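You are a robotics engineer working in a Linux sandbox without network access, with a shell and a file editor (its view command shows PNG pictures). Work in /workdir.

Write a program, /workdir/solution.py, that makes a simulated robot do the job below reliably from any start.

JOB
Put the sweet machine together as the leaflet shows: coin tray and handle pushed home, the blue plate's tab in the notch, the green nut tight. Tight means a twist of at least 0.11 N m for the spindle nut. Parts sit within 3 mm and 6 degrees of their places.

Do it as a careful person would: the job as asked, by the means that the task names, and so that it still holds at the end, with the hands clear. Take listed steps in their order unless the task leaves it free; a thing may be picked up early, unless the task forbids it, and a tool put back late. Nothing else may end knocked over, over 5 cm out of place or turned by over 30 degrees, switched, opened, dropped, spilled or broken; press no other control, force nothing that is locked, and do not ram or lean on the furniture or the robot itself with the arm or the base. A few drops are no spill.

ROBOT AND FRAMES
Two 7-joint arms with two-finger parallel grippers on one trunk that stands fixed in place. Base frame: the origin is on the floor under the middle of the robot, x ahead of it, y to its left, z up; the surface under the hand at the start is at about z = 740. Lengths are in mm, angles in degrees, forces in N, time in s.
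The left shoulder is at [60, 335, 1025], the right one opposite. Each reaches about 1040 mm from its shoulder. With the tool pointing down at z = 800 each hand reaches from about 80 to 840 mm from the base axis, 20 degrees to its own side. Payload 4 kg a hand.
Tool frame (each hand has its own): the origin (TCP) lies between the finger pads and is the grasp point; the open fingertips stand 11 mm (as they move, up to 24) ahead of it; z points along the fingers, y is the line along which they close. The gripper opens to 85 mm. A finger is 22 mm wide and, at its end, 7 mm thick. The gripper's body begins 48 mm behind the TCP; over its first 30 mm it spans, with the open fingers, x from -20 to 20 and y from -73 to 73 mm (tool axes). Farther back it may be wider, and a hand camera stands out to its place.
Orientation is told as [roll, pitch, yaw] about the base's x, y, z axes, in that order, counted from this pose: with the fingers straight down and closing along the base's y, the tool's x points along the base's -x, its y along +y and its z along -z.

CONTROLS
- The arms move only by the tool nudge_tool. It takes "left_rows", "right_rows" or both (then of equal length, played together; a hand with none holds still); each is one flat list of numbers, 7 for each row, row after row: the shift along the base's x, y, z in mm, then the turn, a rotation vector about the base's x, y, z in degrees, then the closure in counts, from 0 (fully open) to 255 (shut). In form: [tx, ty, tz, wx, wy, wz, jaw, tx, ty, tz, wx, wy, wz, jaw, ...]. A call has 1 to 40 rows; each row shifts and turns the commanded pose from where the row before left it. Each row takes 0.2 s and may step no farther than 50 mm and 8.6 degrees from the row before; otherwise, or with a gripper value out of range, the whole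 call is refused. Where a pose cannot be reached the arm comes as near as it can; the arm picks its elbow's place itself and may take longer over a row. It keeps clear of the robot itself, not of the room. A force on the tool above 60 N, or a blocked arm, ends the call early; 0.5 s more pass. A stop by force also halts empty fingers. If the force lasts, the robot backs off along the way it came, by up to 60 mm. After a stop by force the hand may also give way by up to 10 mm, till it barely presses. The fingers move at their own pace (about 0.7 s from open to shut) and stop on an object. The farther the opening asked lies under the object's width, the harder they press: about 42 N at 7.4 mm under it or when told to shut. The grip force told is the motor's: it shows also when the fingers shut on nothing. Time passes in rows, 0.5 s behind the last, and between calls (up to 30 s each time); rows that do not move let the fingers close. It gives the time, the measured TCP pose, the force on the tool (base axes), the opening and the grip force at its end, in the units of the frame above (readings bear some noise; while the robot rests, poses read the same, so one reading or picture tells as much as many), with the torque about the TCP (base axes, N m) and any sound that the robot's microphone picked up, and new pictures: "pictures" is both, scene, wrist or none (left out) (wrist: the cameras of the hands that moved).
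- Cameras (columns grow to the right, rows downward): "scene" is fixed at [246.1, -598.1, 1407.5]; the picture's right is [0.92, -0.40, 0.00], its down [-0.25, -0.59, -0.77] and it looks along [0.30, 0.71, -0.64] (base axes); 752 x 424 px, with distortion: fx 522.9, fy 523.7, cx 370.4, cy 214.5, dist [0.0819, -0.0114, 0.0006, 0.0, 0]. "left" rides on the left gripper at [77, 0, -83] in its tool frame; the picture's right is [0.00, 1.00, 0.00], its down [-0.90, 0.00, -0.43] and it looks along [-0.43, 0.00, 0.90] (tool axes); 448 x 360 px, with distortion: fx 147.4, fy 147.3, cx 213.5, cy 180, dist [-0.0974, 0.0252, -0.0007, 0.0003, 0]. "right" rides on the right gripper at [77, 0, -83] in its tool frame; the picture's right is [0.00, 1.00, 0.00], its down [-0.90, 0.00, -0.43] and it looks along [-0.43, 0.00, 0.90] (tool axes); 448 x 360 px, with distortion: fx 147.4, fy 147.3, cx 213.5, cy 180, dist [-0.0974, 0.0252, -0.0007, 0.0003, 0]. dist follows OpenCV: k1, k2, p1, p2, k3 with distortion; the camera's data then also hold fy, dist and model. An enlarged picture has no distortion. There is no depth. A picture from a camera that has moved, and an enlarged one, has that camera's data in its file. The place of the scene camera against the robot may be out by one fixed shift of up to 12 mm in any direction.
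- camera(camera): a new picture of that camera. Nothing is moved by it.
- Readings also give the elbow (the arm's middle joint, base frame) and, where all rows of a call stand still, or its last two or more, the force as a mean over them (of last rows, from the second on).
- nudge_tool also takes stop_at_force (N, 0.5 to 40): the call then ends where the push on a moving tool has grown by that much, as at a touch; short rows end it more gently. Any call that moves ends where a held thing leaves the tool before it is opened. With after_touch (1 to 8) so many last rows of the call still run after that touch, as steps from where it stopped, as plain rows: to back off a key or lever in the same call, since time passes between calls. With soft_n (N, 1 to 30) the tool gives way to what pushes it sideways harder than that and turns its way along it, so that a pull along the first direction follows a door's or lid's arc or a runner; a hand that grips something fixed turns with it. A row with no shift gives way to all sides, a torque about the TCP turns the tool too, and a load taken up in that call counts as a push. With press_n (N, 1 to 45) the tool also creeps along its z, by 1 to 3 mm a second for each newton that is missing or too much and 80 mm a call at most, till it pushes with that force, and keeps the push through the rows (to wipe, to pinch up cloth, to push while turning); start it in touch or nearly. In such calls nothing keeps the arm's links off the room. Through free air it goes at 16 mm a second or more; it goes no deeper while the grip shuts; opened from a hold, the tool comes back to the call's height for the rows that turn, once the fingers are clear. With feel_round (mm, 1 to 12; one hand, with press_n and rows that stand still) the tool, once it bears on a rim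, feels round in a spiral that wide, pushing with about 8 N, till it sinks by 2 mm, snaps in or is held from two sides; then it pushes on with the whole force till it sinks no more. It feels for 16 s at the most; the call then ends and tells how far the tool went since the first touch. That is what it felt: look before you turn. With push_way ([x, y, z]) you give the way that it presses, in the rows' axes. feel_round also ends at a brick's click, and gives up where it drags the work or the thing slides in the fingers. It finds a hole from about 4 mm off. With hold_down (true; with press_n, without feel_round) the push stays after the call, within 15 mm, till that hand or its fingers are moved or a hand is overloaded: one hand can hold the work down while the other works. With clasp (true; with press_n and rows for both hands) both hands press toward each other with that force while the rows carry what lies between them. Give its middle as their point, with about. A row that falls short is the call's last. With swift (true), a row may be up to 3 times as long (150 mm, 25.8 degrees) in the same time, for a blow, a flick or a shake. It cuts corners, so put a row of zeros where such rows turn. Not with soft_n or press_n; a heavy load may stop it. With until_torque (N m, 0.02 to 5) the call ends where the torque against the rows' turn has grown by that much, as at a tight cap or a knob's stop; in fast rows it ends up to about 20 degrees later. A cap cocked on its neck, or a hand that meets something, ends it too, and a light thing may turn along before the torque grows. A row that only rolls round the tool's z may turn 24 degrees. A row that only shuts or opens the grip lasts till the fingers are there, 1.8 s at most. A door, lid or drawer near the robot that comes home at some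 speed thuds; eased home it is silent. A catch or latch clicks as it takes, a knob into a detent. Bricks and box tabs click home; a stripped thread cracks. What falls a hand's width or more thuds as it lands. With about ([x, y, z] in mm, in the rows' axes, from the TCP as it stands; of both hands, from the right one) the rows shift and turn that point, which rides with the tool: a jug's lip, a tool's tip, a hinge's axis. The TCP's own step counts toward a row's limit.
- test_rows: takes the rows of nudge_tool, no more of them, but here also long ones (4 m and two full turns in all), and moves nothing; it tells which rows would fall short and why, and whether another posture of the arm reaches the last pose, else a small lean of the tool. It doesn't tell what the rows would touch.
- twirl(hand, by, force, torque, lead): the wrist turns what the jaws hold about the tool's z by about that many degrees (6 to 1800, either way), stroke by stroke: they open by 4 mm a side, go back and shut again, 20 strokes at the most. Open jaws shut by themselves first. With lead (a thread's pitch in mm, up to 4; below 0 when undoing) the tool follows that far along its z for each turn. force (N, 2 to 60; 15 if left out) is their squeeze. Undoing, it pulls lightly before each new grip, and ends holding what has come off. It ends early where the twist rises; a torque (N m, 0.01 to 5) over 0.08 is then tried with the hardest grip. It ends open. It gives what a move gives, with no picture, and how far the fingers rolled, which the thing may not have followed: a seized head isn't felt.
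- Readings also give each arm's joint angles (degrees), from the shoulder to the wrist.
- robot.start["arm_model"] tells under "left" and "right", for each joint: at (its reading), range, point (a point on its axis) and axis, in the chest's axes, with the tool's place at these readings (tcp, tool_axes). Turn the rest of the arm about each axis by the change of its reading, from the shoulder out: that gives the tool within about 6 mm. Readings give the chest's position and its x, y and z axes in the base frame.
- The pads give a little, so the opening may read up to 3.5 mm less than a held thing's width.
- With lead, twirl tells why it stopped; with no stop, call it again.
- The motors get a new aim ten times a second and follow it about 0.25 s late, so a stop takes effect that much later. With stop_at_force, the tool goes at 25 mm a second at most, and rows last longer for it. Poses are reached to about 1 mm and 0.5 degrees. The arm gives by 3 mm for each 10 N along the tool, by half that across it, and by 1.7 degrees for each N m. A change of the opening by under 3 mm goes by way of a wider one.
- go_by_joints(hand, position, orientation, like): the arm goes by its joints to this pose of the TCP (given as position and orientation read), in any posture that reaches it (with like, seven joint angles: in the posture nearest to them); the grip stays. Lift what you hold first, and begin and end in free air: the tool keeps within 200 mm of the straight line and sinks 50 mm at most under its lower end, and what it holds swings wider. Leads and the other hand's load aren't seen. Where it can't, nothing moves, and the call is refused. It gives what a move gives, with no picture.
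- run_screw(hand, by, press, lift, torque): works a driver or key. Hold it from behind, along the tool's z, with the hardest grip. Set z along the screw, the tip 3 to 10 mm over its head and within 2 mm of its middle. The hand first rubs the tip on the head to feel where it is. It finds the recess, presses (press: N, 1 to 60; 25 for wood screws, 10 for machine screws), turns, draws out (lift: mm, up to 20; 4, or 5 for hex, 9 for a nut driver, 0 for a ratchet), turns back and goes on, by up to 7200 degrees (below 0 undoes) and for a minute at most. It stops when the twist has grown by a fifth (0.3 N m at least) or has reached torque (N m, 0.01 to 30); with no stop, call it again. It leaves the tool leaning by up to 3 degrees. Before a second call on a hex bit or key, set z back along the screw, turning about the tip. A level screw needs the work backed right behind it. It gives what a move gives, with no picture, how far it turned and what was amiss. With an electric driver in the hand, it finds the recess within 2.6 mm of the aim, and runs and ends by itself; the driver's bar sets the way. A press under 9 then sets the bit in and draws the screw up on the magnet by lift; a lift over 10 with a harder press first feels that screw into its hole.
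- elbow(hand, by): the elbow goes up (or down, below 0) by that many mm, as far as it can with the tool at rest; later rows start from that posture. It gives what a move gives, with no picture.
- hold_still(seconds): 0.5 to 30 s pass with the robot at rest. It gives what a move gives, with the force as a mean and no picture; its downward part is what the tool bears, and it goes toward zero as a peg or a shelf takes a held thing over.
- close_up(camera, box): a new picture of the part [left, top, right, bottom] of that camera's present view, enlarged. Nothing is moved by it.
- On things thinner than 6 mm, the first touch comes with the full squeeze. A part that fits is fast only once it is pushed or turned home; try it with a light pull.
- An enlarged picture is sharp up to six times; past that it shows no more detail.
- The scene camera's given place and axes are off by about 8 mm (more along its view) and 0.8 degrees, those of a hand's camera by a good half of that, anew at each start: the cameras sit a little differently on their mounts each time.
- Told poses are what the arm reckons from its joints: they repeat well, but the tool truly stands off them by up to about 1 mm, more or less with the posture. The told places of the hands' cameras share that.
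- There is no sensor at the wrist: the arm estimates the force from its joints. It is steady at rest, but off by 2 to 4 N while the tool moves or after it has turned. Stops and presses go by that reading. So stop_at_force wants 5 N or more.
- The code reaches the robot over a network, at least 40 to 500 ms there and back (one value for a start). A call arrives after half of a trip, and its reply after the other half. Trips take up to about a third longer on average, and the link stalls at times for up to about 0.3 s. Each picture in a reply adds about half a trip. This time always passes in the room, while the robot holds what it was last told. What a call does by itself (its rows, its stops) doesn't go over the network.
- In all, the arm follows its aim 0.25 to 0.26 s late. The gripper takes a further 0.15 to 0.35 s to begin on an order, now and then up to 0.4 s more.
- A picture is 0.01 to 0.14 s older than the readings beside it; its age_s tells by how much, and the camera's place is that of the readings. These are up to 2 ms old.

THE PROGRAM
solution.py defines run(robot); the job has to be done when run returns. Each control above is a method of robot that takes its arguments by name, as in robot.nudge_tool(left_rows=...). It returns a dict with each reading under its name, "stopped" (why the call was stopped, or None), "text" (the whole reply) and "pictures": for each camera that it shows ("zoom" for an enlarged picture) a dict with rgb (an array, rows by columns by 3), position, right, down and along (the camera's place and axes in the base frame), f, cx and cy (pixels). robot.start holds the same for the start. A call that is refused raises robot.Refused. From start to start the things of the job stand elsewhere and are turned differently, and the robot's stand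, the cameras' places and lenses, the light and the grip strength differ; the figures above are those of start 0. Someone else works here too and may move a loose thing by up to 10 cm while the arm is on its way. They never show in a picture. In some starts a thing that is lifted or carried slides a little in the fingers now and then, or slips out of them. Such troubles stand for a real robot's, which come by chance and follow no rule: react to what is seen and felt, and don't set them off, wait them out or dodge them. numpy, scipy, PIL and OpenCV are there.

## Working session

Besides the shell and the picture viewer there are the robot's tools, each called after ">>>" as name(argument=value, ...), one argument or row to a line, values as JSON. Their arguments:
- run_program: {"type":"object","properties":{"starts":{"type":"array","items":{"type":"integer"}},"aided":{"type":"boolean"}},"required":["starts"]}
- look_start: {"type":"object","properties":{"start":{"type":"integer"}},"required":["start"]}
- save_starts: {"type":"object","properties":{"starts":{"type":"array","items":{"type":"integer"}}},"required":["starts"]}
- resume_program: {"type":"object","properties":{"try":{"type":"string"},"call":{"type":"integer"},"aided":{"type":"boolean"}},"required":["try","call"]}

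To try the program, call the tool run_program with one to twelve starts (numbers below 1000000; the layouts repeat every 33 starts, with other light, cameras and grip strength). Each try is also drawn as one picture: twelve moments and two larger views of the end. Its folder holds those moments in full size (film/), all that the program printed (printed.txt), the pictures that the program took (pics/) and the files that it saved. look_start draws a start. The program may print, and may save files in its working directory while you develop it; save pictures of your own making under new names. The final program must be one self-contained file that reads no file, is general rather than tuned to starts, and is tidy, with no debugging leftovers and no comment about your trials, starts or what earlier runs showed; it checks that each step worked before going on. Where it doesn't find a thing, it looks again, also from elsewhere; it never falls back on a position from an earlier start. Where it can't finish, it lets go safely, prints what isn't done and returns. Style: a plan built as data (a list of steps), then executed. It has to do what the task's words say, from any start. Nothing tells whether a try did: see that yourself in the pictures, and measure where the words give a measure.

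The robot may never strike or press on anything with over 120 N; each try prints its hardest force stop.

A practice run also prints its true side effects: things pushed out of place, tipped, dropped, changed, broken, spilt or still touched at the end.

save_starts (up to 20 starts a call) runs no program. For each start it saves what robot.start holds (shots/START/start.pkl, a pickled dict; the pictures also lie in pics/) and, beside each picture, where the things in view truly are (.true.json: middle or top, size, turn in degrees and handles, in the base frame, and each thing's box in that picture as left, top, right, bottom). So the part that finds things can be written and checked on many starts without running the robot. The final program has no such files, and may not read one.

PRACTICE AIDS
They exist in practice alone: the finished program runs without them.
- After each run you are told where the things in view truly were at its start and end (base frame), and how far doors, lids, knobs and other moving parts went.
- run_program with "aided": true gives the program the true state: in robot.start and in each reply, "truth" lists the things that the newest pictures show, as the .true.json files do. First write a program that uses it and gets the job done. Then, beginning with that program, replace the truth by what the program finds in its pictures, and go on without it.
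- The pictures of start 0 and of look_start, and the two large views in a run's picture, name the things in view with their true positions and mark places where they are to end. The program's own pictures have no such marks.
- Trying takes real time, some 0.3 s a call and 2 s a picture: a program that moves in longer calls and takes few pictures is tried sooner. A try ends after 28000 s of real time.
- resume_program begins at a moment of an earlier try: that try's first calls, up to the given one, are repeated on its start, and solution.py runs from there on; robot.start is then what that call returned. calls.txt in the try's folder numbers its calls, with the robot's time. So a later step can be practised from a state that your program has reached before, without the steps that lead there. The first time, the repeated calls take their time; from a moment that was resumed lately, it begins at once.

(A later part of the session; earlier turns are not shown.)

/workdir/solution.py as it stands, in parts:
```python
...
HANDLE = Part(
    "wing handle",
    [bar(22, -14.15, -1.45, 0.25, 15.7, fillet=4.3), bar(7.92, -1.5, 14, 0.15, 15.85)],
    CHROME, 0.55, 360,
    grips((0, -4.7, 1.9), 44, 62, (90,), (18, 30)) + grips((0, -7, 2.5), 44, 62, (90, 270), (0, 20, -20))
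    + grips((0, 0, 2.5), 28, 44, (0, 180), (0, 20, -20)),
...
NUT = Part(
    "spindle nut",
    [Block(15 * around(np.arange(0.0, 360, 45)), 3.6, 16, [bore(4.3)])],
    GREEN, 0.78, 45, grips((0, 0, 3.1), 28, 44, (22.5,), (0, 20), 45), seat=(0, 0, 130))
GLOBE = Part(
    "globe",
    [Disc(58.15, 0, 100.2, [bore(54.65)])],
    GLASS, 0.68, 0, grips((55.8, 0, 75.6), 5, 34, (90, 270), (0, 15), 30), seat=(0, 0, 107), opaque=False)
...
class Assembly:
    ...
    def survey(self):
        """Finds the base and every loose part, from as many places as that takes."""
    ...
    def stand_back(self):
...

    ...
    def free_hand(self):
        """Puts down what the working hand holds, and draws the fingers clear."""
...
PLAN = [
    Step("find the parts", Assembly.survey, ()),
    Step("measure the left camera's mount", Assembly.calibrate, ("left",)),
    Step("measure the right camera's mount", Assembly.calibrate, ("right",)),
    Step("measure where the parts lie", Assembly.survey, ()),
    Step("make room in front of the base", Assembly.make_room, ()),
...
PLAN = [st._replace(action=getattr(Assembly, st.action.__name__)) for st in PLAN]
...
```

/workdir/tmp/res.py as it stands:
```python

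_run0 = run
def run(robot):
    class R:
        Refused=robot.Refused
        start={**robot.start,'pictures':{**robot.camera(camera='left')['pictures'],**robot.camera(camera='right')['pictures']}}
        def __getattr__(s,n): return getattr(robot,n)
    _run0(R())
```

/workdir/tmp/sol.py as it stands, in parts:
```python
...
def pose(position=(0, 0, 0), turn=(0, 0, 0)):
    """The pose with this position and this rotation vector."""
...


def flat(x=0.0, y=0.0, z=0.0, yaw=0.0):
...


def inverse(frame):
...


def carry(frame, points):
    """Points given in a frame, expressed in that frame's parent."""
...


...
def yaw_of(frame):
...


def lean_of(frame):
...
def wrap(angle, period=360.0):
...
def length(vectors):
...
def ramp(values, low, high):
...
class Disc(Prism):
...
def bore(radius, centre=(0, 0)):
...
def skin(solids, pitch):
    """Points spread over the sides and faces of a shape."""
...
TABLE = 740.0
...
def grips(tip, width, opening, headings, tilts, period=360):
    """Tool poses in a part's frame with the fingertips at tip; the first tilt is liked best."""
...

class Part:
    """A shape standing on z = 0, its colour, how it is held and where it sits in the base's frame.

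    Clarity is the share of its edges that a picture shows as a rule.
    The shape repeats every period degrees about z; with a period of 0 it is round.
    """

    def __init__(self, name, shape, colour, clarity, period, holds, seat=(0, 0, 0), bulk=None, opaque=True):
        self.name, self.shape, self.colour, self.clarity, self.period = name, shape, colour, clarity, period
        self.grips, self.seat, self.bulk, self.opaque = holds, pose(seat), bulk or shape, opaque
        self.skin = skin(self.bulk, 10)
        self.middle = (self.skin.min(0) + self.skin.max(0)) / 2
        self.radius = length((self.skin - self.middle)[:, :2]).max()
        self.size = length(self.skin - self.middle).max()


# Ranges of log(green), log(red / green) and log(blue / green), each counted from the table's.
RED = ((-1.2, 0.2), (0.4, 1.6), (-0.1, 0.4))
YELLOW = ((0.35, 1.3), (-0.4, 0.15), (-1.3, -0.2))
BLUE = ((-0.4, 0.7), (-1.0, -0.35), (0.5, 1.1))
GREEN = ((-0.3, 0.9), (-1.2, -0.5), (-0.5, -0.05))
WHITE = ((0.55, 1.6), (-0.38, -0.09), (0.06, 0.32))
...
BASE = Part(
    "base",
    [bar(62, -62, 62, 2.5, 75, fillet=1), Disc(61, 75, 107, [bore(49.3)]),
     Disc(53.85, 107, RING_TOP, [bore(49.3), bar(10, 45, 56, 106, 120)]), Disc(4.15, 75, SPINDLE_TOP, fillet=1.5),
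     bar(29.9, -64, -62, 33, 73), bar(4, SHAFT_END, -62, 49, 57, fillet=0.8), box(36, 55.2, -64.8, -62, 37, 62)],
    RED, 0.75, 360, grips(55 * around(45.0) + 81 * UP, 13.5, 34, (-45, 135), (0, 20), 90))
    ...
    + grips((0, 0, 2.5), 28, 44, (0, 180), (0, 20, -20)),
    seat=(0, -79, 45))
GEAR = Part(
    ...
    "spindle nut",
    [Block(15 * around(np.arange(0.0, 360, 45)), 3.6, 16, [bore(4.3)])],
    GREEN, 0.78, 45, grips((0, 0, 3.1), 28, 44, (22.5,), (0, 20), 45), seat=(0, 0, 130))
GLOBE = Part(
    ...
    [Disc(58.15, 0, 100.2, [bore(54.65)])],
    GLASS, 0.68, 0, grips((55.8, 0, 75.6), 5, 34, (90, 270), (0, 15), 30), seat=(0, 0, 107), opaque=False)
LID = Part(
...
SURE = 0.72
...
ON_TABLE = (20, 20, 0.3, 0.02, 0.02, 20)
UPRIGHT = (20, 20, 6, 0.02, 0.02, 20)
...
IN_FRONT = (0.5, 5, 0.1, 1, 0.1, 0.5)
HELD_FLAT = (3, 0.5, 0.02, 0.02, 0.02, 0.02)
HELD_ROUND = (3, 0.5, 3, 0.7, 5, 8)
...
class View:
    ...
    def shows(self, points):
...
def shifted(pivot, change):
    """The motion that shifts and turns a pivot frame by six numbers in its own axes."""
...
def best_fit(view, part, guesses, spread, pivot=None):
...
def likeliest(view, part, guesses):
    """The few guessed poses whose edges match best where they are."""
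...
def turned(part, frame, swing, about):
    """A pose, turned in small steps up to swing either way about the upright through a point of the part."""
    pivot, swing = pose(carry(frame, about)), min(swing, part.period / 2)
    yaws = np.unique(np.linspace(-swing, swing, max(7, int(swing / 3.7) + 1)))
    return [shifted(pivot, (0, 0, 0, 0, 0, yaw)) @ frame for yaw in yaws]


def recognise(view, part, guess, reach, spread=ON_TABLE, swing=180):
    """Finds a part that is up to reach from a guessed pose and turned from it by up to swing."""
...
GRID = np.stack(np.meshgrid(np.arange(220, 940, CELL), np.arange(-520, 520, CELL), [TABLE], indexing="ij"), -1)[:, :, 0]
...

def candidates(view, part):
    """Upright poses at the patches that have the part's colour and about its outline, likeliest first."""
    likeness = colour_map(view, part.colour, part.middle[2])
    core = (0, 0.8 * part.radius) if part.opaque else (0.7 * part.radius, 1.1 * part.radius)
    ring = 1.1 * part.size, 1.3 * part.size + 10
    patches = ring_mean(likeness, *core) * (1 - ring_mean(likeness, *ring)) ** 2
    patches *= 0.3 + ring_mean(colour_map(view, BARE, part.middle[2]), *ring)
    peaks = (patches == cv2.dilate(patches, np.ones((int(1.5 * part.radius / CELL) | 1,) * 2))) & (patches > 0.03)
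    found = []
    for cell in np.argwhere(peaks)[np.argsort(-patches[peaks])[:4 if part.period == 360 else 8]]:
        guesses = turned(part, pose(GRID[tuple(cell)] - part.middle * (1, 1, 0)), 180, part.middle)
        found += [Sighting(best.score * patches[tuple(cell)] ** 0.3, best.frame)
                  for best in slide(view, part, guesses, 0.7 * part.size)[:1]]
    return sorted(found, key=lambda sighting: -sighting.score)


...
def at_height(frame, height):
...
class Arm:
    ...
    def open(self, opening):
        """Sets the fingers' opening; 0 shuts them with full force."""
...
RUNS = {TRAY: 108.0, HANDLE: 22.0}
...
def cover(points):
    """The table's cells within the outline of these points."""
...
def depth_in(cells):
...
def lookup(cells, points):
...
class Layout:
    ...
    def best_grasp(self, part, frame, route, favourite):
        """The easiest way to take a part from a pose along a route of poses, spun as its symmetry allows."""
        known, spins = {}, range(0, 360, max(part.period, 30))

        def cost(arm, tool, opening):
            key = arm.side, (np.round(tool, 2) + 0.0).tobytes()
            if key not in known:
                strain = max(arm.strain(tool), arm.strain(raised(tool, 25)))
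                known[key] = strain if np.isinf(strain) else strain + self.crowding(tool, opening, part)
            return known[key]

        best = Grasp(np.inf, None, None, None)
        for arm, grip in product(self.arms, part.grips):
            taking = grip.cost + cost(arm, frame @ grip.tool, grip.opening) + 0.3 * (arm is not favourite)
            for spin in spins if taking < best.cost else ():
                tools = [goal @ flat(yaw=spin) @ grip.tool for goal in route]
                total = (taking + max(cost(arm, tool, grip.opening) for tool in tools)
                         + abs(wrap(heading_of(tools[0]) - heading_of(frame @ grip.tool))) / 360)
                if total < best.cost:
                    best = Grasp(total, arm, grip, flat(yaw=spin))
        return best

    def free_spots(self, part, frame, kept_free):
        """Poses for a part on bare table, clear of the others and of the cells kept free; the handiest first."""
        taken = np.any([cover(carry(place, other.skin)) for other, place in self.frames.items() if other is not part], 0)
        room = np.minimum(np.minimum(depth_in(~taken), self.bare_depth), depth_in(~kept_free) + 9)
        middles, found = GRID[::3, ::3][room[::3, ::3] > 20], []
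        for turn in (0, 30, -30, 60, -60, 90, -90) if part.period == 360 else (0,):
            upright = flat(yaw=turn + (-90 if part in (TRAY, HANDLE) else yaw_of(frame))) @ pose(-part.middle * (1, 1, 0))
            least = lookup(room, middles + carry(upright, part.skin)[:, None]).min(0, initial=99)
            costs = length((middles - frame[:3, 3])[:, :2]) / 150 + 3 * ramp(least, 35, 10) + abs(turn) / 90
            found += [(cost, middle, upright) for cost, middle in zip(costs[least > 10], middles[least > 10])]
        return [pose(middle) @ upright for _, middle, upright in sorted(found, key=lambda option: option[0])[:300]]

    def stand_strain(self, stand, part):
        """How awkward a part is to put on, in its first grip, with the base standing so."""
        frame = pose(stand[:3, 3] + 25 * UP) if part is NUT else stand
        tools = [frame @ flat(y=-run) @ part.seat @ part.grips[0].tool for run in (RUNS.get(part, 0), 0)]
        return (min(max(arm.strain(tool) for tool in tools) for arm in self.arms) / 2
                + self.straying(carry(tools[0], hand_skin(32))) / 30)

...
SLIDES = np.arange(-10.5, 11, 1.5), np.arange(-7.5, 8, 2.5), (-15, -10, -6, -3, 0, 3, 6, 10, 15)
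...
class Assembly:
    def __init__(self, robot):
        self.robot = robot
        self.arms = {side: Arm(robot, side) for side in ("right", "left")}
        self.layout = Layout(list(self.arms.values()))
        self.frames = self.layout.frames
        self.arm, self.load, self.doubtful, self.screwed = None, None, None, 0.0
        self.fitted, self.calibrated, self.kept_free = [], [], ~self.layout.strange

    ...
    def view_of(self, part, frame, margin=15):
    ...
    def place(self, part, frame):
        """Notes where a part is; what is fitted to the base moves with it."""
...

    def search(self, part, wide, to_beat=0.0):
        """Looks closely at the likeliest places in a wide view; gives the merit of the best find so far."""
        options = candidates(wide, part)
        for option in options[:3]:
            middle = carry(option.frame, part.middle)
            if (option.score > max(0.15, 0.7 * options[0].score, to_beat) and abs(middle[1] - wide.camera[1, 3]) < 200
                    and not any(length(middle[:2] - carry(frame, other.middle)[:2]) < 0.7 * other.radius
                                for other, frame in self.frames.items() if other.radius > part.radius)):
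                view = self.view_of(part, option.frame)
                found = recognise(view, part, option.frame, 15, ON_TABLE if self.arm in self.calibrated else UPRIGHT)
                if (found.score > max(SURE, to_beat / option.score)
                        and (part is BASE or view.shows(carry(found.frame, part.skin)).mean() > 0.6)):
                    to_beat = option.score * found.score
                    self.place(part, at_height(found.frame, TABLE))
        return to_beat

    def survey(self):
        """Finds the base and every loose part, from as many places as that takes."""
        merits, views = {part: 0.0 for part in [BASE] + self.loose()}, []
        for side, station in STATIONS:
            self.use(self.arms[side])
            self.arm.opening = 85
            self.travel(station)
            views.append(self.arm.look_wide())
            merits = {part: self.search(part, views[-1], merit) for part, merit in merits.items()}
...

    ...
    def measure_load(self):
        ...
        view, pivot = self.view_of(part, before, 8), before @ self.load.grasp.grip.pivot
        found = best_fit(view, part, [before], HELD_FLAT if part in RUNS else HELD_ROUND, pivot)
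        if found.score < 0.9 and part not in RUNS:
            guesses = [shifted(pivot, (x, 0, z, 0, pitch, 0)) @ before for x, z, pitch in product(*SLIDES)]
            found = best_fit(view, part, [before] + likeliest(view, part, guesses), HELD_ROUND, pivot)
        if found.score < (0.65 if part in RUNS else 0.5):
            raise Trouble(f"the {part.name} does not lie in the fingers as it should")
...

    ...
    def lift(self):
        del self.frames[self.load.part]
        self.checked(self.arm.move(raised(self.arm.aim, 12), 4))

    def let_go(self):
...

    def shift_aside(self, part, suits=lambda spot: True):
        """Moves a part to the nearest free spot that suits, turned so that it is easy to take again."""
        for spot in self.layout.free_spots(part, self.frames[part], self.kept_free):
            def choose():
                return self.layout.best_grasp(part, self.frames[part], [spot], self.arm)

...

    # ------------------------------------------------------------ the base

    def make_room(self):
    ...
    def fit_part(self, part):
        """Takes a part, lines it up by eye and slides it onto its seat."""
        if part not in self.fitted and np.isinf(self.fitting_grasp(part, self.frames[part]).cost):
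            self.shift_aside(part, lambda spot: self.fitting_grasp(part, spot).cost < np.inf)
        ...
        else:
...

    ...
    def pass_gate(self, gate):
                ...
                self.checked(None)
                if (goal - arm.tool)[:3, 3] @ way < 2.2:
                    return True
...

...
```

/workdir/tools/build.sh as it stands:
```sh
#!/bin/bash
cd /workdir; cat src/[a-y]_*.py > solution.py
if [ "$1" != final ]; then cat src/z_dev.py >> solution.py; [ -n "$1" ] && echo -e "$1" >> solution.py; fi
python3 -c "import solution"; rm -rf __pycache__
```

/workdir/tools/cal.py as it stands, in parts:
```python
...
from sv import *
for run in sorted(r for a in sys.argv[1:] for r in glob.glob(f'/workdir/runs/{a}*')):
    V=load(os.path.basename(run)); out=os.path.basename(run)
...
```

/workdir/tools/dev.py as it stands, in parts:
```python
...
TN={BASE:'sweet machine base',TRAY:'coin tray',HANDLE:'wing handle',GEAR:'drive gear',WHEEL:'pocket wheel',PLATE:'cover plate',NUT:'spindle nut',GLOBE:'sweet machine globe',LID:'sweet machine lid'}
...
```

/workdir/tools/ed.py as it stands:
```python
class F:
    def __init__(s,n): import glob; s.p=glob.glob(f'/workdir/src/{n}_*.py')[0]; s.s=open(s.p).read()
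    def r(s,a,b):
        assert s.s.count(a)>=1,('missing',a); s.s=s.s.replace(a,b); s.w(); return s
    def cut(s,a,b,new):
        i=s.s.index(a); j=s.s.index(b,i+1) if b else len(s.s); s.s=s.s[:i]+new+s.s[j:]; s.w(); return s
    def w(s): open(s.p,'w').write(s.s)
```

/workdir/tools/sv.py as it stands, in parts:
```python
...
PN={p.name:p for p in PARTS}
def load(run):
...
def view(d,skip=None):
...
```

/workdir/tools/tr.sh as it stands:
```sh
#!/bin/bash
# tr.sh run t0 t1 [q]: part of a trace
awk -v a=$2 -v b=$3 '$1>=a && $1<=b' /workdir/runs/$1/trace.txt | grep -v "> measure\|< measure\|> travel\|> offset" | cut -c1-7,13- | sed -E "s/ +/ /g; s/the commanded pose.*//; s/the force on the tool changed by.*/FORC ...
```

View /workdir/tmp/a.png

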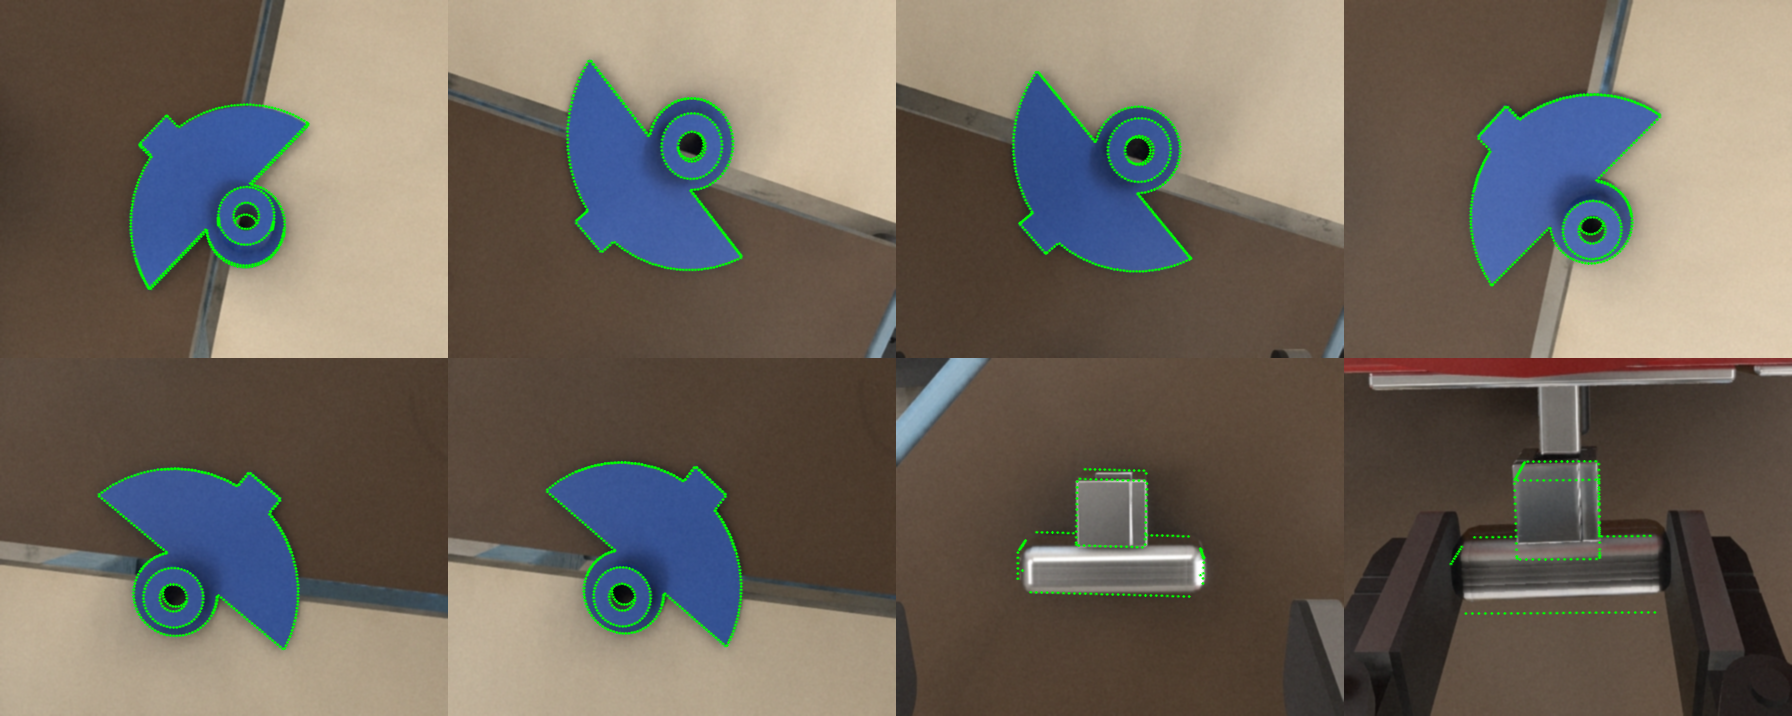

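```bash
cd /workdir/tools && cat > gates.py <<'EOF'
import sys,glob,re,os
for run in sorted(r for a in sys.argv[1:] for r in glob.glob(f'/workdir/runs/{a}*')):
    out=[];n=0;name=''
    for l in open(run+'/trace.txt'):
        if '> pass_gate' in l: n=0
        if 'HELD' in l: n+=1; name=l.split('HELD ')[1].split(' [')[0].split()[-1]
        if '< pass_gate' in l: out.append('%s%d%s'%(name[:2],n,'' if 'True' in l else '!'))
    print(os.path.basename(run),' '.join(out))
EOF
python3 gates.py 030 032 035
cat > t9.py <<'EOF'
from sv import *
for run in sorted(r for a in sys.argv[2:] for r in glob.glob(f'/workdir/runs/{a}*')):
    V=load(os.path.basename(run)); k=0; out=os.path.basename(run)[1:].replace('_start','/')
    for i,d in enumerate(V):
        if d['load'] and d['fits'] and d['load'][0]==d['fits'][0][0] and sys.argv[1] in d['load'][0]:
            k+=1
            if k>2: break
            p=PN[d['load'][0]]; v=view(d); before=d['tool']@inverse(d['load'][2])
            g=[g for g in p.grips if np.allclose(g.tool,d['load'][2])]
            if not g: continue
            piv=before@g[0].pivot; b0=d['fits'][0][3]
            def show(s): r=inverse(piv)@s.frame@g[0].pivot; return '%.2f[%.1f %.1f %.1f y%.1f]'%(s.score,*r[:3,3],yaw_of(r))
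            a=best_fit(v,p,[b0],HELD_FLAT,piv)
            gs=[shifted(piv,(x,0,0,0,0,0))@b0 for x in np.arange(-7.5,8,1.5)]
            b=best_fit(v,p,likeliest(v,p,gs),(3,.5,.02,.02,.02,1.5),piv)
            out+=' | %s %s'%(show(a),show(b))
            t=d['truth'].get(TN[p]); 
            if t and k==2: out+=' ty%.1f'%wrap(t['yaw']-yaw_of(before))
    print(out)
EOF
python3 t9.py handle 030 032 035; python3 t9.py tray 032 035
```

```text
030_start10 tr1 ha1 ge1 wh1 pl1 pl1 nu1 gl1 li1
030_start11 tr1 ha1 ge1 wh1 pl1 pl1 nu1 gl1 li1
030_start12 tr1 ha1 ge1 wh1 pl1 pl1 nu1 gl1 li1
030_start14 tr1 ha1 ge1 wh1 pl1 pl1 nu1 gl1 li1
030_start16 tr1 ha1 ge1 wh1 pl1 pl1 nu1 gl1 li1
030_start17 tr1 ha1 ge1 wh1 pl1 pl1 nu1 gl1 li1
032_start11 tr1 ha1 ge1 wh1 pl1 pl1 nu1 gl1 li2
032_start18 tr1 ha1 ge1 wh1 pl1 pl1 nu1 gl1 li1
032_start19 tr1 ha1 ge1 wh1 pl1 pl1 nu1 gl1 li1
032_start2 tr1 ha1 ge1 wh1 pl1 pl1 nu1 gl1 li1
032_start3 tr1 ha1 ge1 wh1 pl1 pl1 nu1 gl1 li1
032_start4 tr3! tr1 ha1 ge1 wh1 pl1 pl1 nu1 gl1 li1
035_start33 tr1 ha3 ge1 wh1 pl1 pl1 nu1 gl1 li1
035_start34 tr1 ha15! ha1 ge1 wh1 pl1 pl1 nu1 gl1 li1
035_start38 tr1 ha1 ge1 wh1 pl1 pl1 nu1 gl1 li1
035_start39 tr1 ha1 ge1 wh1 pl1 pl1 nu1 gl1 li1
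035_start40 tr1 ha1 ge1 wh1 pl1 pl1 nu1 gl1 li1
035_start41 tr1 ha1 ge1 wh1 pl1 pl1 nu1 gl1 li1
30/10 | 1.49[0.7 -0.0 0.6 y0.0] 1.50[0.6 -0.1 0.6 y0.3] | 1.43[0.4 0.2 0.6 y0.0] 1.45[0.4 0.1 0.6 y0.5] ty0.1
30/11 | 1.43[-0.7 0.6 0.9 y0.0] 1.46[-0.5 0.4 0.9 y1.0] | 1.51[-0.5 0.6 0.9 y0.0] 1.52[-0.3 0.5 0.9 y0.9] ty0.7
30/12 | 1.49[-0.7 0.1 0.7 y-0.0] 1.52[-0.5 0.1 0.7 y-0.4] | 1.52[-0.5 -0.0 0.7 y-0.0] 1.51[-0.6 0.1 0.7 y-0.6] ty-1.4
30/14 | 1.49[-1.0 -0.5 0.2 y-0.0] 1.52[-1.5 -0.5 0.2 y0.0] | 1.55[-1.0 -0.8 0.2 y-0.0] 1.55[-1.0 -0.8 0.2 y0.0] ty0.3
30/16 | 1.51[-0.0 0.4 0.5 y0.0] 1.50[-0.1 0.3 0.5 y0.3] | 1.68[0.4 0.4 0.5 y0.0] 1.68[0.4 0.4 0.5 y-0.1] ty-0.4
30/17 | 1.41[0.9 0.2 0.5 y0.0] 1.50[0.8 0.2 0.5 y1.2] | 1.38[0.8 0.3 0.5 y0.0] 1.47[0.8 0.3 0.5 y1.4] ty1.7
32/11 | 1.46[0.3 0.3 -0.1 y0.0] 1.52[0.5 0.2 -0.1 y1.1] | 1.47[0.4 0.5 -0.1 y0.0] 1.52[0.4 0.4 -0.1 y0.8] ty1.4
32/18 | 1.51[-0.9 -0.1 1.3 y-0.0] 1.51[-0.9 -0.0 1.3 y-0.2] | 1.53[-0.8 -0.2 1.3 y-0.0] 1.52[-0.8 -0.2 1.3 y-0.4] ty-0.1
32/19 | 1.51[0.2 0.1 0.0 y0.0] 1.52[0.2 0.1 0.0 y0.1] | 1.59[0.1 0.3 0.0 y0.0] 1.59[0.1 0.3 0.0 y0.3] ty0.2
32/2 | 1.60[-1.2 -0.1 0.4 y-0.0] 1.61[-1.2 -0.1 0.4 y-0.0] | 1.61[-0.9 -0.3 0.4 y-0.0] 1.61[-0.9 -0.3 0.4 y-0.1] ty-0.4
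32/3 | 1.49[-1.1 -0.2 1.2 y-0.0] 1.53[-1.1 -0.2 1.2 y-0.3] | 1.53[-0.8 -0.0 1.2 y-0.0] 1.55[-0.8 -0.0 1.2 y-0.1] ty0.1
32/4 | 1.43[1.4 -0.6 -0.6 y-0.0] 1.45[1.5 -0.6 -0.6 y-0.4] | 1.47[1.3 -0.9 -0.6 y-0.0] 1.52[1.4 -0.8 -0.6 y-0.4] ty-0.7
35/33 | 1.40[0.4 -0.5 -0.5 y-0.0] 1.34[0.4 -0.4 -0.5 y-0.6] | 1.46[0.9 -0.7 -0.5 y-0.0] 1.48[0.8 -0.6 -0.5 y-0.4] ty-0.3
35/34 | 0.76[-0.7 -0.8 -0.6 y-0.0] 1.35[3.0 -0.9 -0.6 y0.4] | 0.84[-0.4 -1.0 -0.6 y-0.0] 1.47[3.2 -1.2 -0.6 y1.3] ty2.4
35/38 | 1.41[-2.1 0.2 0.7 y-0.0] 1.47[-2.2 0.2 0.7 y-0.5] | 1.36[-2.3 0.5 0.7 y-0.0] 1.44[-2.4 0.4 0.7 y-0.7] ty-1.9
35/39 | 1.61[-0.8 -0.5 0.3 y0.0] 1.61[-0.8 -0.6 0.3 y0.2] | 1.65[-0.7 -0.8 0.3 y0.0] 1.64[-0.6 -0.8 0.3 y-0.0] ty-0.3
35/40 | 1.55[1.1 0.1 -1.0 y-0.0] 1.55[1.1 0.1 -1.0 y-0.2] | 1.48[0.9 0.4 -1.0 y-0.0] 1.48[0.9 0.4 -1.0 y-0.1] ty-0.1
35/41 | 1.37[-1.4 0.4 -0.3 y0.0] 1.37[-1.4 0.3 -0.3 y0.4] | 1.40[-1.6 0.6 -0.3 y0.0] 1.40[-1.6 0.6 -0.3 y0.2] ty-0.2
32/11 | 1.22[0.0 0.6 0.4 y0.0] 1.24[0.1 0.4 0.4 y0.2] | 1.15[-0.3 1.1 0.4 y0.0] 1.16[-0.3 0.7 0.4 y0.1] ty-0.2
32/18 | 1.01[-1.9 0.5 0.1 y0.0] 1.22[0.5 0.5 0.1 y0.1] | 1.02[-2.6 0.8 0.1 y0.0] 1.19[-0.2 0.8 0.1 y0.0] ty0.5
32/19 | 1.37[0.6 -0.0 -1.1 y-0.0] 1.37[0.6 0.2 -1.1 y-0.2] | 1.21[0.3 -0.1 -1.1 y-0.0] 1.20[0.3 0.0 -1.1 y-0.1] ty-0.4
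32/2 | 1.25[0.2 0.2 -0.1 y0.0] 1.28[-0.1 0.3 -0.1 y-0.3] | 1.15[0.3 -0.0 -0.1 y0.0] 1.15[0.3 -0.1 -0.1 y0.1] ty-0.4
32/3 | 1.26[-0.1 0.0 -0.6 y0.0] 1.23[-0.0 -0.6 -0.6 y0.5] | 1.13[-0.1 -0.1 -0.6 y0.0] 1.12[-0.1 -0.6 -0.6 y0.4] ty0.4
32/4 | 0.88[0.3 1.3 -1.1 y0.0] 0.93[-1.7 0.1 -1.1 y1.3] | 0.83[-0.2 1.3 -1.1 y0.0] 0.89[-1.3 1.4 -1.1 y-0.2] ty-0.0
35/33 | 1.18[-0.5 -0.3 0.2 y-0.0] 1.21[-0.6 0.1 0.2 y-0.4] | 1.07[-1.0 -0.3 0.2 y-0.0] 1.11[-1.0 0.1 0.2 y-0.5] ty-0.4
35/34 | 1.20[-0.4 0.4 0.1 y0.0] 1.20[-0.4 0.4 0.1 y0.0] | 1.19[-0.1 0.5 0.1 y0.0] 1.19[-0.0 0.3 0.1 y0.2] ty-0.4
35/38 | 1.33[0.5 0.3 -0.6 y0.0] 1.33[0.6 0.1 -0.6 y0.4] | 1.30[0.3 0.9 -0.6 y0.0] 1.25[0.3 0.5 -0.6 y0.5] ty0.4
35/39 | 1.23[0.7 -0.1 -0.6 y0.0] 1.23[1.1 -0.2 -0.6 y0.1] | 1.14[0.8 -0.4 -0.6 y0.0] 1.18[1.0 -0.8 -0.6 y0.5] ty-0.1
35/40 | 1.25[1.5 0.3 0.7 y0.0] 1.22[1.5 0.2 0.7 y0.2] | 1.18[1.4 0.6 0.7 y0.0] 1.18[1.4 0.5 0.7 y0.1] ty-0.2
35/41 | 1.28[0.9 0.0 0.4 y-0.0] 1.28[0.9 0.3 0.4 y-0.3] | 1.25[0.6 0.1 0.4 y-0.0] 1.25[0.6 0.2 0.4 y-0.1] ty-0.1
```

```bash
cd /workdir/tools && cat > /tmp/e.py <<'EOF'
from ed import F
F('b').cut('class Part:','# Ranges of log','''class Part:
    """A shape standing on z = 0, its colour, how it is held and where it sits in the base's frame.

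    Clarity is the share of its edges that a picture shows as a rule.
    The shape repeats every period degrees about z; with a period of 0 it is round.
    Falls are the turns by which it may come to lie otherwise; the rescues are the grips to stand it up again.
    """

    def __init__(self, name, shape, colour, clarity, period, holds, seat=(0, 0, 0), bulk=None, opaque=True,
                 falls=(), rescues=()):
        self.name, self.shape, self.colour, self.clarity, self.period = name, shape, colour, clarity, period
        self.grips, self.rescues, self.seat, self.bulk, self.opaque = holds, rescues, pose(seat), bulk or shape, opaque
        self.skin = skin(self.bulk, 10)
        self.middle = (self.skin.min(0) + self.skin.max(0)) / 2
        self.radius = length((self.skin - self.middle)[:, :2]).max()
        self.size = length(self.skin - self.middle).max()
        self.rests = [flat(*-carry(turn, self.middle)[:2], -carry(turn, self.skin)[:, 2].min()) @ turn for turn in falls]
        self.rests.insert(0, flat(*-self.middle[:2]))


''').r('''    seat=(0, -79, 45))''','''    seat=(0, -79, 45), falls=[pose(turn=(side, 0, 0)) for side in (90, -90)],
    rescues=grips((0, -7, 2.5), 44, 62, (90, 270), (60, -30)))''').r('''[bore(4.3)])],
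    GREEN, 0.78, 45, grips((0, 0, 3.1), 28, 44, (22.5,), (0, 20), 45), seat=(0, 0, 130))''','''[bore(4.3)]), Disc(8, 0, 3.6, [bore(4.3)])],
    GREEN, 0.78, 45, grips((0, 0, 3.1), 28, 44, (22.5,), (0, 20), 45), seat=(0, 0, 130),
    falls=[pose(turn=(0, lean, 0)) @ flat(yaw=22.5) for lean in (90, 180)],
    rescues=grips((0, 0, 3.1), 28, 44, (22.5,), (60, -30), 45))''').r('''seat=(0, 0, 107), opaque=False)''','''seat=(0, 0, 107), opaque=False,
    falls=[pose(turn=(0, -90, 0))], rescues=grips((55.8, 0, 75.6), 5, 34, (90, 270), (-15,), 30))''')
F('c').r('HELD_FLAT = (3, 0.5, 0.02, 0.02, 0.02, 0.02)','HELD_FLAT = (3, 0.5, 0.02, 0.02, 0.02, 1)').r(
'min(swing, part.period / 2)','min(swing, 180 if 45 < lean_of(frame) < 135 else part.period / 2)').r(
'''def candidates(view, part):
    """Upright poses at''','''def candidates(view, part, rests):
    """Poses at''').r('''turned(part, pose(GRID[tuple(cell)] - part.middle * (1, 1, 0)), 180, part.middle)''',
'''[guess for rest in rests for guess in turned(part, pose(GRID[tuple(cell)]) @ rest, 180, part.middle)]''')
F('e').r('product(self.arms, part.grips):\n            taking','product(self.arms, part.grips if lean_of(frame) < 45 else part.rescues):\n            taking').cut(
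'    def free_spots','    def stand_strain','''    def free_spots(self, part, frame, kept_free, rest=0):
        """Poses for a part on bare table, clear of the others and of the cells kept free; the handiest first."""
        taken = np.any([cover(carry(place, other.skin)) for other, place in self.frames.items() if other is not part], 0)
        room = np.minimum(np.minimum(depth_in(~taken), self.bare_depth), depth_in(~kept_free) + 9)
        middles, found = GRID[::3, ::3][room[::3, ::3] > 20], []
        for turn in (0, 30, -30, 60, -60, 90, -90) if rest or part.period == 360 else (0,):
            lying = flat(yaw=turn + (0 if rest else -90 if part in RUNS else yaw_of(frame))) @ part.rests[rest]
            least = lookup(room, middles + carry(lying, part.skin)[:, None]).min(0, initial=99)
            costs = length((middles - frame[:3, 3])[:, :2]) / 150 + 3 * ramp(least, 35, 10) + abs(turn) / 90
            found += [(cost, middle, lying) for cost, middle in zip(costs[least > 10], middles[least > 10])]
        return [pose(middle) @ lying for _, middle, lying in sorted(found, key=lambda option: option[0])[:300]]

''')
F('f').cut('    def search(','    def survey','''    def search(self, part, wide, to_beat=0.0):
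        """Looks closely at the likeliest places in a wide view; gives the merit of the best find so far."""
        rests = part.rests if part in self.lifted else part.rests[:1]
        spread, depths = (ON_TABLE, (0,)) if self.arm in self.calibrated else (UPRIGHT, (-9, 0, 9))
        options = candidates(wide, part, rests)
        for option in options[:3]:
            middle = carry(option.frame, part.middle)
            if (option.score > max(0.15, 0.7 * options[0].score, to_beat) and abs(middle[1] - wide.camera[1, 3]) < 200
                    and not any(length(middle[:2] - carry(frame, other.middle)[:2]) < 0.7 * other.radius
                                for other, frame in self.frames.items() if other.radius > part.radius)):
                view = self.view_of(part, option.frame)
                for rest, depth in product(rests, depths):
                    found = recognise(view, part, flat(*middle[:2], TABLE + depth) @ rest, 15, spread)
                    if (found.score > max(SURE, to_beat / option.score)
                            and (part is BASE or view.shows(carry(found.frame, part.skin)).mean() > 0.6)):
                        to_beat = option.score * found.score
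                        self.place(part, at_height(found.frame, TABLE + rest[2, 3]))
        return to_beat

''').r('''        found = best_fit(view, part, [before], HELD_FLAT if part in RUNS else HELD_ROUND, pivot)
        if found.score < 0.9 and part not in RUNS:
            guesses = [shifted(pivot, (x, 0, z, 0, pitch, 0)) @ before for x, z, pitch in product(*SLIDES)]
            found = best_fit(view, part, [before] + likeliest(view, part, guesses), HELD_ROUND, pivot)
''','''        spread, slides = (HELD_FLAT, (SLIDES[0], [0], [0])) if part in RUNS else (HELD_ROUND, SLIDES)
        found = best_fit(view, part, [before], spread, pivot)
        if found.score < 0.9 or part in RUNS:
            guesses = [shifted(pivot, (x, 0, z, 0, pitch, 0)) @ before for x, z, pitch in product(*slides)]
            found = best_fit(view, part, [before] + likeliest(view, part, guesses), spread, pivot)
''').r('self.fitted, self.calibrated, self.kept_free = [], [], ~self.layout.strange','self.fitted, self.lifted, self.calibrated, self.kept_free = [], [], [], ~self.layout.strange').r(
'''        del self.frames[self.load.part]
''','''        del self.frames[self.load.part]
        self.lifted.append(self.load.part)
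''').r('def shift_aside(self, part, suits=lambda spot: True):','def shift_aside(self, part, suits=lambda spot: True, rest=0):').r(
'free_spots(part, self.frames[part], self.kept_free):\n            def','free_spots(part, self.frames[part], self.kept_free, rest):\n            def').r(
'''    # ------------------------------------------------------------ the base
''','''    def stand_up(self, part):
        """Turns a part that has fallen over upright again, a quarter turn at a time."""
        for rest in (1, 0):
            if lean_of(self.frames[part]) > 90 * rest + 45:
                self.shift_aside(part, rest=rest)

    # ------------------------------------------------------------ the base
''').r('''        if part not in self.fitted and np.isinf(''','''        self.stand_up(part)
        if part not in self.fitted and np.isinf(''').r('@ way < 2.2:','@ way < (5.5 if part in RUNS else 2.2):')
EOF
PYTHONPATH=.:$PYTHONPATH python3 /tmp/e.py; cd ..; tools/build.sh; grep -n "> pass_gate ((0,-18" runs/035_start33/trace.txt | cut -c1-30; tools/tr.sh 035_start33 $(grep "> pass_gate ((0,-18" runs/035_start33/trace.txt | awk '{print $1, $1+22}') | head -24; cat tmp/x.py | head -30
```

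```text
221: 238.5  226  156  > pass_g
 238.5 156 . n l 4 [0 0 -12] -> [505.4 -3.4 810.5] [-0.2 18 171.2] e [-0.1 -0.1 -0.1] F [-1 0 1] Tz -0.05 g 44 30 
 238.5 156 > pass_gate ((0,-18,0),(0,0,0))
 239.6 157 . n l 2 [4 -0.6 0] -> [509.5 -4.1 810.7] [-0.2 18 171.2] e [0.1 -0.2 0.1] F [-1 -1 0] Tz 0 g 44 30 
 239.6 158 FIT v53 wing handle 1.46 [521.7 -6.6 785.1] y-98.7 l0.2 n1 TRUE d[0.6 -0.6] y-99 l3 z783
 239.6 158 HELD wing handle [0.66 0.71 0.77] [0 -0 0]
 241.6 159 . n l 5 [-0.5 0.3 -0] -> [508.8 -4.1 810.5] [-0.2 18 171.2] e [-0.2 -0.4 -0.1] F [1 2 -1] Tz -0.14 g 44 30 
 243.2 160 . n l 5 [6.6 -0.5 0.1] -> [512.2 -4.5 810.6] [-0.3 17.7 171.2] e [-3.2 0.1 0] F [-7 -0 1] Tz 0.01 g 44 30 
 244.5 161 . n l 3 [-6.4 0.9 0] -> [509.1 -3.9 810.2] [-0.2 18.1 171.2] e [0.1 -0.2 -0.4] F [1 -1 -1] Tz -0.06 g 44 30 
 244.5 162 FIT v54 wing handle 1.26 [521.8 -6.5 784.6] y-98.7 l0.2 n1 TRUE d[0.7 -0.5] y-99 l3 z782
 244.5 162 HELD wing handle [1.15 0.74 0.93] [-0 0 0]
 246.5 163 . n l 5 [-0.5 0.1 -0.9] -> [508.6 -3.8 809.8] [-0.2 18 171.2] e [0.1 -0.2 0.1] F [-0 -1 -1] Tz -0.07 g 44 30 
 248.2 164 . n l 5 [6.3 -0.7 -0.1] -> [512.1 -4 809.4] [-0.3 17.8 171.2] e [-2.8 0.5 -0.3] F [-4 -1 2] Tz -0.05 g 44 30 
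 249.4 165 . n l 3 [-6.4 0.9 0] -> [508.7 -3.2 809.8] [-0.2 18.1 171.2] e [0.2 0.4 0.1] F [0 -0 1] Tz -0.11 g 44 30 
 249.4 166 FIT v55 wing handle 1.34 [521 -5.7 784.2] y-98.7 l0.2 n1 TRUE d[0.9 -0.7] y-99 l3 z781
 249.4 166 HELD wing handle [0.77 0.67 0.81] [-0 0 0]
 251.4 167 . n l 5 [0.4 -0.1 1.8] -> [509 -3.5 811.3] [-0.2 18 171.2] e [0.2 0.2 -0.2] F [1 -0 0] Tz 0 g 44 30 
 253.1 168 . n l 5 [6.3 -1.2 0.2] -> [513.7 -4.9 812.3] [-0.2 18 171.2] e [-1.6 -0.2 0.8] F [-3 0 2] Tz -0.05 g 44 30 
 254.7 169 . n l 5 [12.9 -1.9 0] {saf12} -> [526.9 -6.5 812.7] [-0.3 18.1 171.3] e [-1.2 0.1 1.2] F [-1 -1 5] Tz 0.1 g 44 30 
 254.7 169 < pass_gate True
 254.7 169 > let_go
 255.8 170 . n l 2 [-1.2 0.1 1.2] -> [526.9 -6.4 812.7] [-0.2 18.1 171.2] e [0 0.1 0] F [2 -1 3] Tz 0.1 g 44 30 
 255.8 170 > draw_back 62
 257.1 171 . n l 1 [0 0 0] -> [526.8 -6.4 812.7] [-0.2 18.1 171.2] e [-0.1 0.1 0] F [3 -2 3] Tz 0.1 g 62.1 0 
 259.1 172 . n l 7 [-16.8 2.5 52.3] -> [510.5 -4.1 865] [-0.2 18.1 171.2] e [0.4 -0.1 -0] F [2 1 0] Tz 0.04 g 62.1 0 

def _run(robot):
    job=Assembly(robot); job.layout.strange_depth[:]=0
    job.frames[BASE]=flat(684,-70,740,-90); job.frames[GLOBE]=flat(488,-4,760)
    job.use(job.arms['right']); p=np.array([558,-117,748.])
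    for h,t in ((30,0),(30,35),(60,55)):
        job.travel(pointing(p,h,t)@flat(x=-25,z=-70)); job.arm.look_at(p,30,())
```

```bash
cd /workdir && cat > tmp/x.py <<'EOF'

def _run(robot):
    job=Assembly(robot); job.lifted=[NUT,HANDLE,GLOBE]
    for st in PLAN[:4]: st.action(job,*st.arguments)
    job.kept_free=np.zeros_like(job.kept_free)
    for p in job.lifted[:3]:
        for k in range(3):
            try:
                if k: job.free_hand(); job.survey()
                job.stand_up(p); break
            except Trouble as e: print(p.name,e)
    job.stand_back()
EOF
tools/build.sh; cat tmp/x.py tmp/res.py >> solution.py
```

```text
(no output)
```

>>> resume_program(
  try="033_start7",
  call=437,
  aided=true,
)

```text
start 7: the program ran to its end; ended at 855 s after 47 calls; force stops 0; side effects: sweets wheel was dropped, not set down; sweets lid was dropped, not set down; sweets globe was dropped, not set down; picture: runs/036_start7/film.png
truly, at the start (base frame, mm): sweet machine base middle [675.0, -70.0, 813.0], turned -90.0 degrees; coin tray middle [460.0, -16.0, 753.0], turned -171.0 degrees; wing handle middle [572.0, -177.0, 748.0], turned -87.0 degrees; drive gear middle [407.0, 112.0, 749.0], turned -3.0 degrees; pocket wheel middle [520.0, 109.0, 751.0], turned -95.0 degrees; cover plate middle [554.0, -274.0, 747.0], turned 75.0 degrees; sweet machine globe middle [700.0, 101.0, 790.0], turned 27.0 degrees; sweet machine lid middle [693.0, -247.0, 761.0], turned -92.0 degrees; spindle nut middle [503.0, -142.0, 748.0], turned -74.0 degrees; square post middle [590.0, 230.0, 841.0], turned -90.0 degrees; small soy sauce bottle middle [635.0, -410.0, 801.0], turned 3.0 degrees; bottle cap middle [532.0, -430.0,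 749.0], turned 90.0 degrees; brass thumb nut middle [485.0, 200.0, 748.0], turned 90.0 degrees; square post middle [670.0, 230.0, 841.0], turned -90.0 degrees; brass thumb nut middle [450.0, 260.0, 748.0], turned 90.0 degrees; small fish sauce bottle middle [710.0, -410.0, 801.0], turned 10.0 degrees
truly, at the end (base frame, mm): sweet machine base middle [675.0, -70.0, 813.0], turned -90.0 degrees; coin tray middle [399.0, -23.0, 753.0], turned -153.0 degrees; wing handle middle [489.0, -179.0, 748.0], turned -109.0 degrees; drive gear middle [394.0, 127.0, 749.0], turned 2.0 degrees; pocket wheel middle [523.0, 134.0, 751.0], turned -90.0 degrees; cover plate middle [666.0, -359.0, 745.0], turned -99.0 degrees; sweet machine globe middle [488.0, -4.0, 799.0], turned 128.0 degrees; sweet machine lid middle [696.0, -214.0, 761.0], turned -89.0 degrees; spindle nut middle [558.0, -117.0, 748.0], turned -67.0 degrees; peg hook middle [517.0, 467.0, 769.0], turned -90.0 degrees; peg hook middle [517.0, 533.0, 769.0], turned -90.0 degrees; hook bar middle [422.0, 500.0, 753.0], turned -90.0 degrees; peg hook middle [517.0, 401.0, 769.0], turned -90.0 degrees; hook rest middle [545.0, 500.0, 754.0], turned -90.0 degrees; spice stand base middle [660.0, 500.0, 760.0], turned -90.0 degrees; square post middle [590.0, 230.0, 841.0], turned -90.0 degrees
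Traceback (most recent call last):
  File "solution.py", line 1605, in run
    try: _run(_Robot(robot))
         ~~~~^^^^^^^^^^^^^^^
  File "solution.py", line 1613, in _run
    for st in PLAN[:4]: st.action(job,*st.arguments)
                        ~~~~~~~~~^^^^^^^^^^^^^^^^^^^
  File "solution.py", line 1553, in w
    try: r = fn(self, *a, **k)
             ~~^^^^^^^^^^^^^^^
  File "solution.py", line 1103, in survey
    raise Trouble("found no " + ", no ".join(missing))
<run_path>.Trouble: found no cover plate

t 850.1 real 114 views 25
```

```bash
cd /workdir && grep FIT runs/036_start7/trace.txt | grep -E "nut|handle|globe" | cut -c20-140 | head -40; sed -i '1a PARTS=tuple(p for p in PARTS if p is not PLATE); PLATE=LID' tmp/x.py; tools/build.sh; cat tmp/x.py tmp/res.py >> solution.py
```

```text
 FIT v3 globe 0.21 [482.2 6.1 731.6] y0.0 l0.0 n1 TRUE d[-5.8 10.1] y128 l90 z733
 FIT v3 globe 0.19 [488.8 1.0 741.8] y0.0 l0.0 n1 TRUE d[0.8 5.0] y128 l90 z733
 FIT v3 globe 0.19 [491.5 -0.8 747.3] y0.0 l0.0 n1 TRUE d[3.5 3.2] y128 l90 z733
 FIT v3 globe 1.09 [524.6 34.3 789.1] h-142.3 t90.0 n3 TRUE d[36.6 38.3] y128 l90 z733
 FIT v3 globe 1.09 [524.6 34.3 789.1] h-142.3 t90.0 n3 TRUE d[36.6 38.3] y128 l90 z733
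 FIT v3 globe 0.52 [445.2 -29.8 800.1] y-142.4 l90.0 n3 TRUE d[-42.8 -25.8] y128 l90 z733
 FIT v4 spindle nut 1.25 [555.5 -109.9 730.5] y22.2 l0.0 n3 TRUE d[-2.5 7.1] y-67 l180 z740
 FIT v4 spindle nut 1.24 [555.5 -109.9 731.6] y22.2 l0.0 n3 TRUE d[-2.5 7.1] y-67 l180 z740
 FIT v4 spindle nut 1.24 [555.5 -109.9 733.0] y22.2 l0.0 n3 TRUE d[-2.5 7.1] y-67 l180 z740
 FIT v4 spindle nut 0.47 [563.7 -110.0 742.8] y-90.4 l90.0 n3 TRUE d[5.7 7.0] y-67 l180 z740
 FIT v4 spindle nut 0.49 [556.9 -123.6 753.9] h-113.0 t90.0 n3 TRUE d[-1.1 -6.6] y-67 l180 z740
 FIT v4 spindle nut 0.48 [555.8 -123.5 763.1] h-113.3 t90.0 n3 TRUE d[-2.2 -6.5] y-67 l180 z740
 FIT v4 spindle nut 1.21 [555.5 -109.9 749.1] h157.2 t0.0 n3 TRUE d[-2.5 7.1] y-67 l180 z740
 FIT v4 spindle nut 1.21 [555.5 -109.9 750.2] h157.1 t0.0 n3 TRUE d[-2.5 7.1] y-67 l180 z740
 FIT v4 spindle nut 1.21 [555.5 -109.9 751.2] h157.1 t0.0 n3 TRUE d[-2.5 7.1] y-67 l180 z740
 FIT v5 wing handle 1.10 [486.3 -171.3 731.8] y68.1 l0.0 n3 TRUE d[-2.7 7.6] y-109 l180 z740
 FIT v5 wing handle 0.94 [486.6 -170.8 737.9] y65.1 l0.0 n3 TRUE d[-2.4 8.1] y-109 l180 z740
 FIT v5 wing handle 0.87 [489.4 -169.2 747.7] y71.0 l0.0 n3 TRUE d[0.5 9.8] y-109 l180 z740
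 FIT v5 wing handle 0.97 [474.0 -164.9 743.0] h69.8 t90.0 n3 TRUE d[-15.0 14.1] y-109 l180 z740
 FIT v5 wing handle 0.97 [475.1 -163.9 750.3] h69.7 t90.0 n3 TRUE d[-13.9 15.1] y-109 l180 z740
 FIT v5 wing handle 0.84 [492.0 -168.2 762.9] y-109.0 l90.0 n3 TRUE d[3.0 10.8] y-109 l180 z740
 FIT v5 wing handle 1.22 [489.6 -172.2 746.1] h-109.9 t90.0 n3 TRUE d[0.6 6.8] y-109 l180 z740
 FIT v5 wing handle 1.17 [490.4 -171.6 753.9] h-109.3 t90.0 n3 TRUE d[1.4 7.4] y-109 l180 z740
 FIT v5 wing handle 1.14 [491.3 -170.9 761.7] h-109.3 t90.0 n3 TRUE d[2.3 8.1] y-109 l180 z740
 FIT v7 globe 0.19 [472.5 -2.7 725.7] y0.0 l0.0 n1 TRUE d[-15.5 1.3] y128 l90 z733
 FIT v7 globe 0.17 [481.8 -9.5 739.3] y0.0 l0.0 n1 TRUE d[-6.2 -5.5] y128 l90 z733
 FIT v7 globe 0.18 [485.3 -5.9 744.5] y0.0 l0.0 n1 TRUE d[-2.7 -1.9] y128 l90 z733
 FIT v7 globe 1.08 [446.3 -34.3 793.8] y-142.0 l90.0 n3 TRUE d[-41.7 -30.3] y128 l90 z733
 FIT v7 globe 1.08 [446.3 -34.3 793.8] y-142.0 l90.0 n3 TRUE d[-41.7 -30.3] y128 l90 z733
 FIT v7 globe 0.77 [526.5 29.8 801.4] y38.3 l90.0 n3 TRUE d[38.5 33.8] y128 l90 z733
```

>>> resume_program(
  try="033_start7",
  call=437,
  aided=true,
)

```text
start 7: the program ran to its end; ended at 1177 s after 245 calls; force stops 0; side effects: sweets wheel was dropped, not set down; sweets lid was dropped, not set down; sweets globe was dropped, not set down; picture: runs/037_start7/film.png
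truly, at the start (base frame, mm): sweet machine base middle [675.0, -70.0, 813.0], turned -90.0 degrees; coin tray middle [460.0, -16.0, 753.0], turned -171.0 degrees; wing handle middle [572.0, -177.0, 748.0], turned -87.0 degrees; drive gear middle [407.0, 112.0, 749.0], turned -3.0 degrees; pocket wheel middle [520.0, 109.0, 751.0], turned -95.0 degrees; cover plate middle [554.0, -274.0, 747.0], turned 75.0 degrees; sweet machine globe middle [700.0, 101.0, 790.0], turned 27.0 degrees; sweet machine lid middle [693.0, -247.0, 761.0], turned -92.0 degrees; spindle nut middle [503.0, -142.0, 748.0], turned -74.0 degrees; square post middle [590.0, 230.0, 841.0], turned -90.0 degrees; small soy sauce bottle middle [635.0, -410.0, 801.0], turned 3.0 degrees; bottle cap middle [532.0, -430.0, 749.0], turned 90.0 degrees; brass thumb nut middle [485.0, 200.0, 748.0], turned 90.0 degrees; square post middle [670.0, 230.0, 841.0], turned -90.0 degrees; brass thumb nut middle [450.0, 260.0, 748.0], turned 90.0 degrees; small fish sauce bottle middle [710.0, -410.0, 801.0], turned 10.0 degrees
truly, at the end (base frame, mm): sweet machine base middle [675.0, -70.0, 813.0], turned -90.0 degrees; coin tray middle [399.0, -23.0, 753.0], turned -153.0 degrees; wing handle middle [489.0, -179.0, 748.0], turned -109.0 degrees; drive gear middle [394.0, 127.0, 749.0], turned 2.0 degrees; pocket wheel middle [523.0, 134.0, 751.0], turned -90.0 degrees; cover plate middle [666.0, -359.0, 745.0], turned -99.0 degrees; sweet machine globe middle [488.0, -4.0, 799.0], turned 128.0 degrees; sweet machine lid middle [696.0, -214.0, 761.0], turned -89.0 degrees; spindle nut middle [558.0, -117.0, 748.0], turned -67.0 degrees; peg hook middle [517.0, 467.0, 769.0], turned -90.0 degrees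; peg hook middle [517.0, 533.0, 769.0], turned -90.0 degrees; hook bar middle [422.0, 500.0, 753.0], turned -90.0 degrees; peg hook middle [517.0, 401.0, 769.0], turned -90.0 degrees; bottle cap middle [544.0, -490.0, 749.0], turned 90.0 degrees; hook rest middle [545.0, 500.0, 754.0], turned -90.0 degrees; bottle cap middle [532.0, -430.0, 749.0], turned 90.0 degrees
wing handle the wing handle is not firm in the fingers
wing handle cannot get at the wing handle
wing handle the wing handle is not firm in the fingers
globe no room to move the globe to
globe no room to move the globe to
globe no room to move the globe to
t 1177.3 real 354 views 113
```

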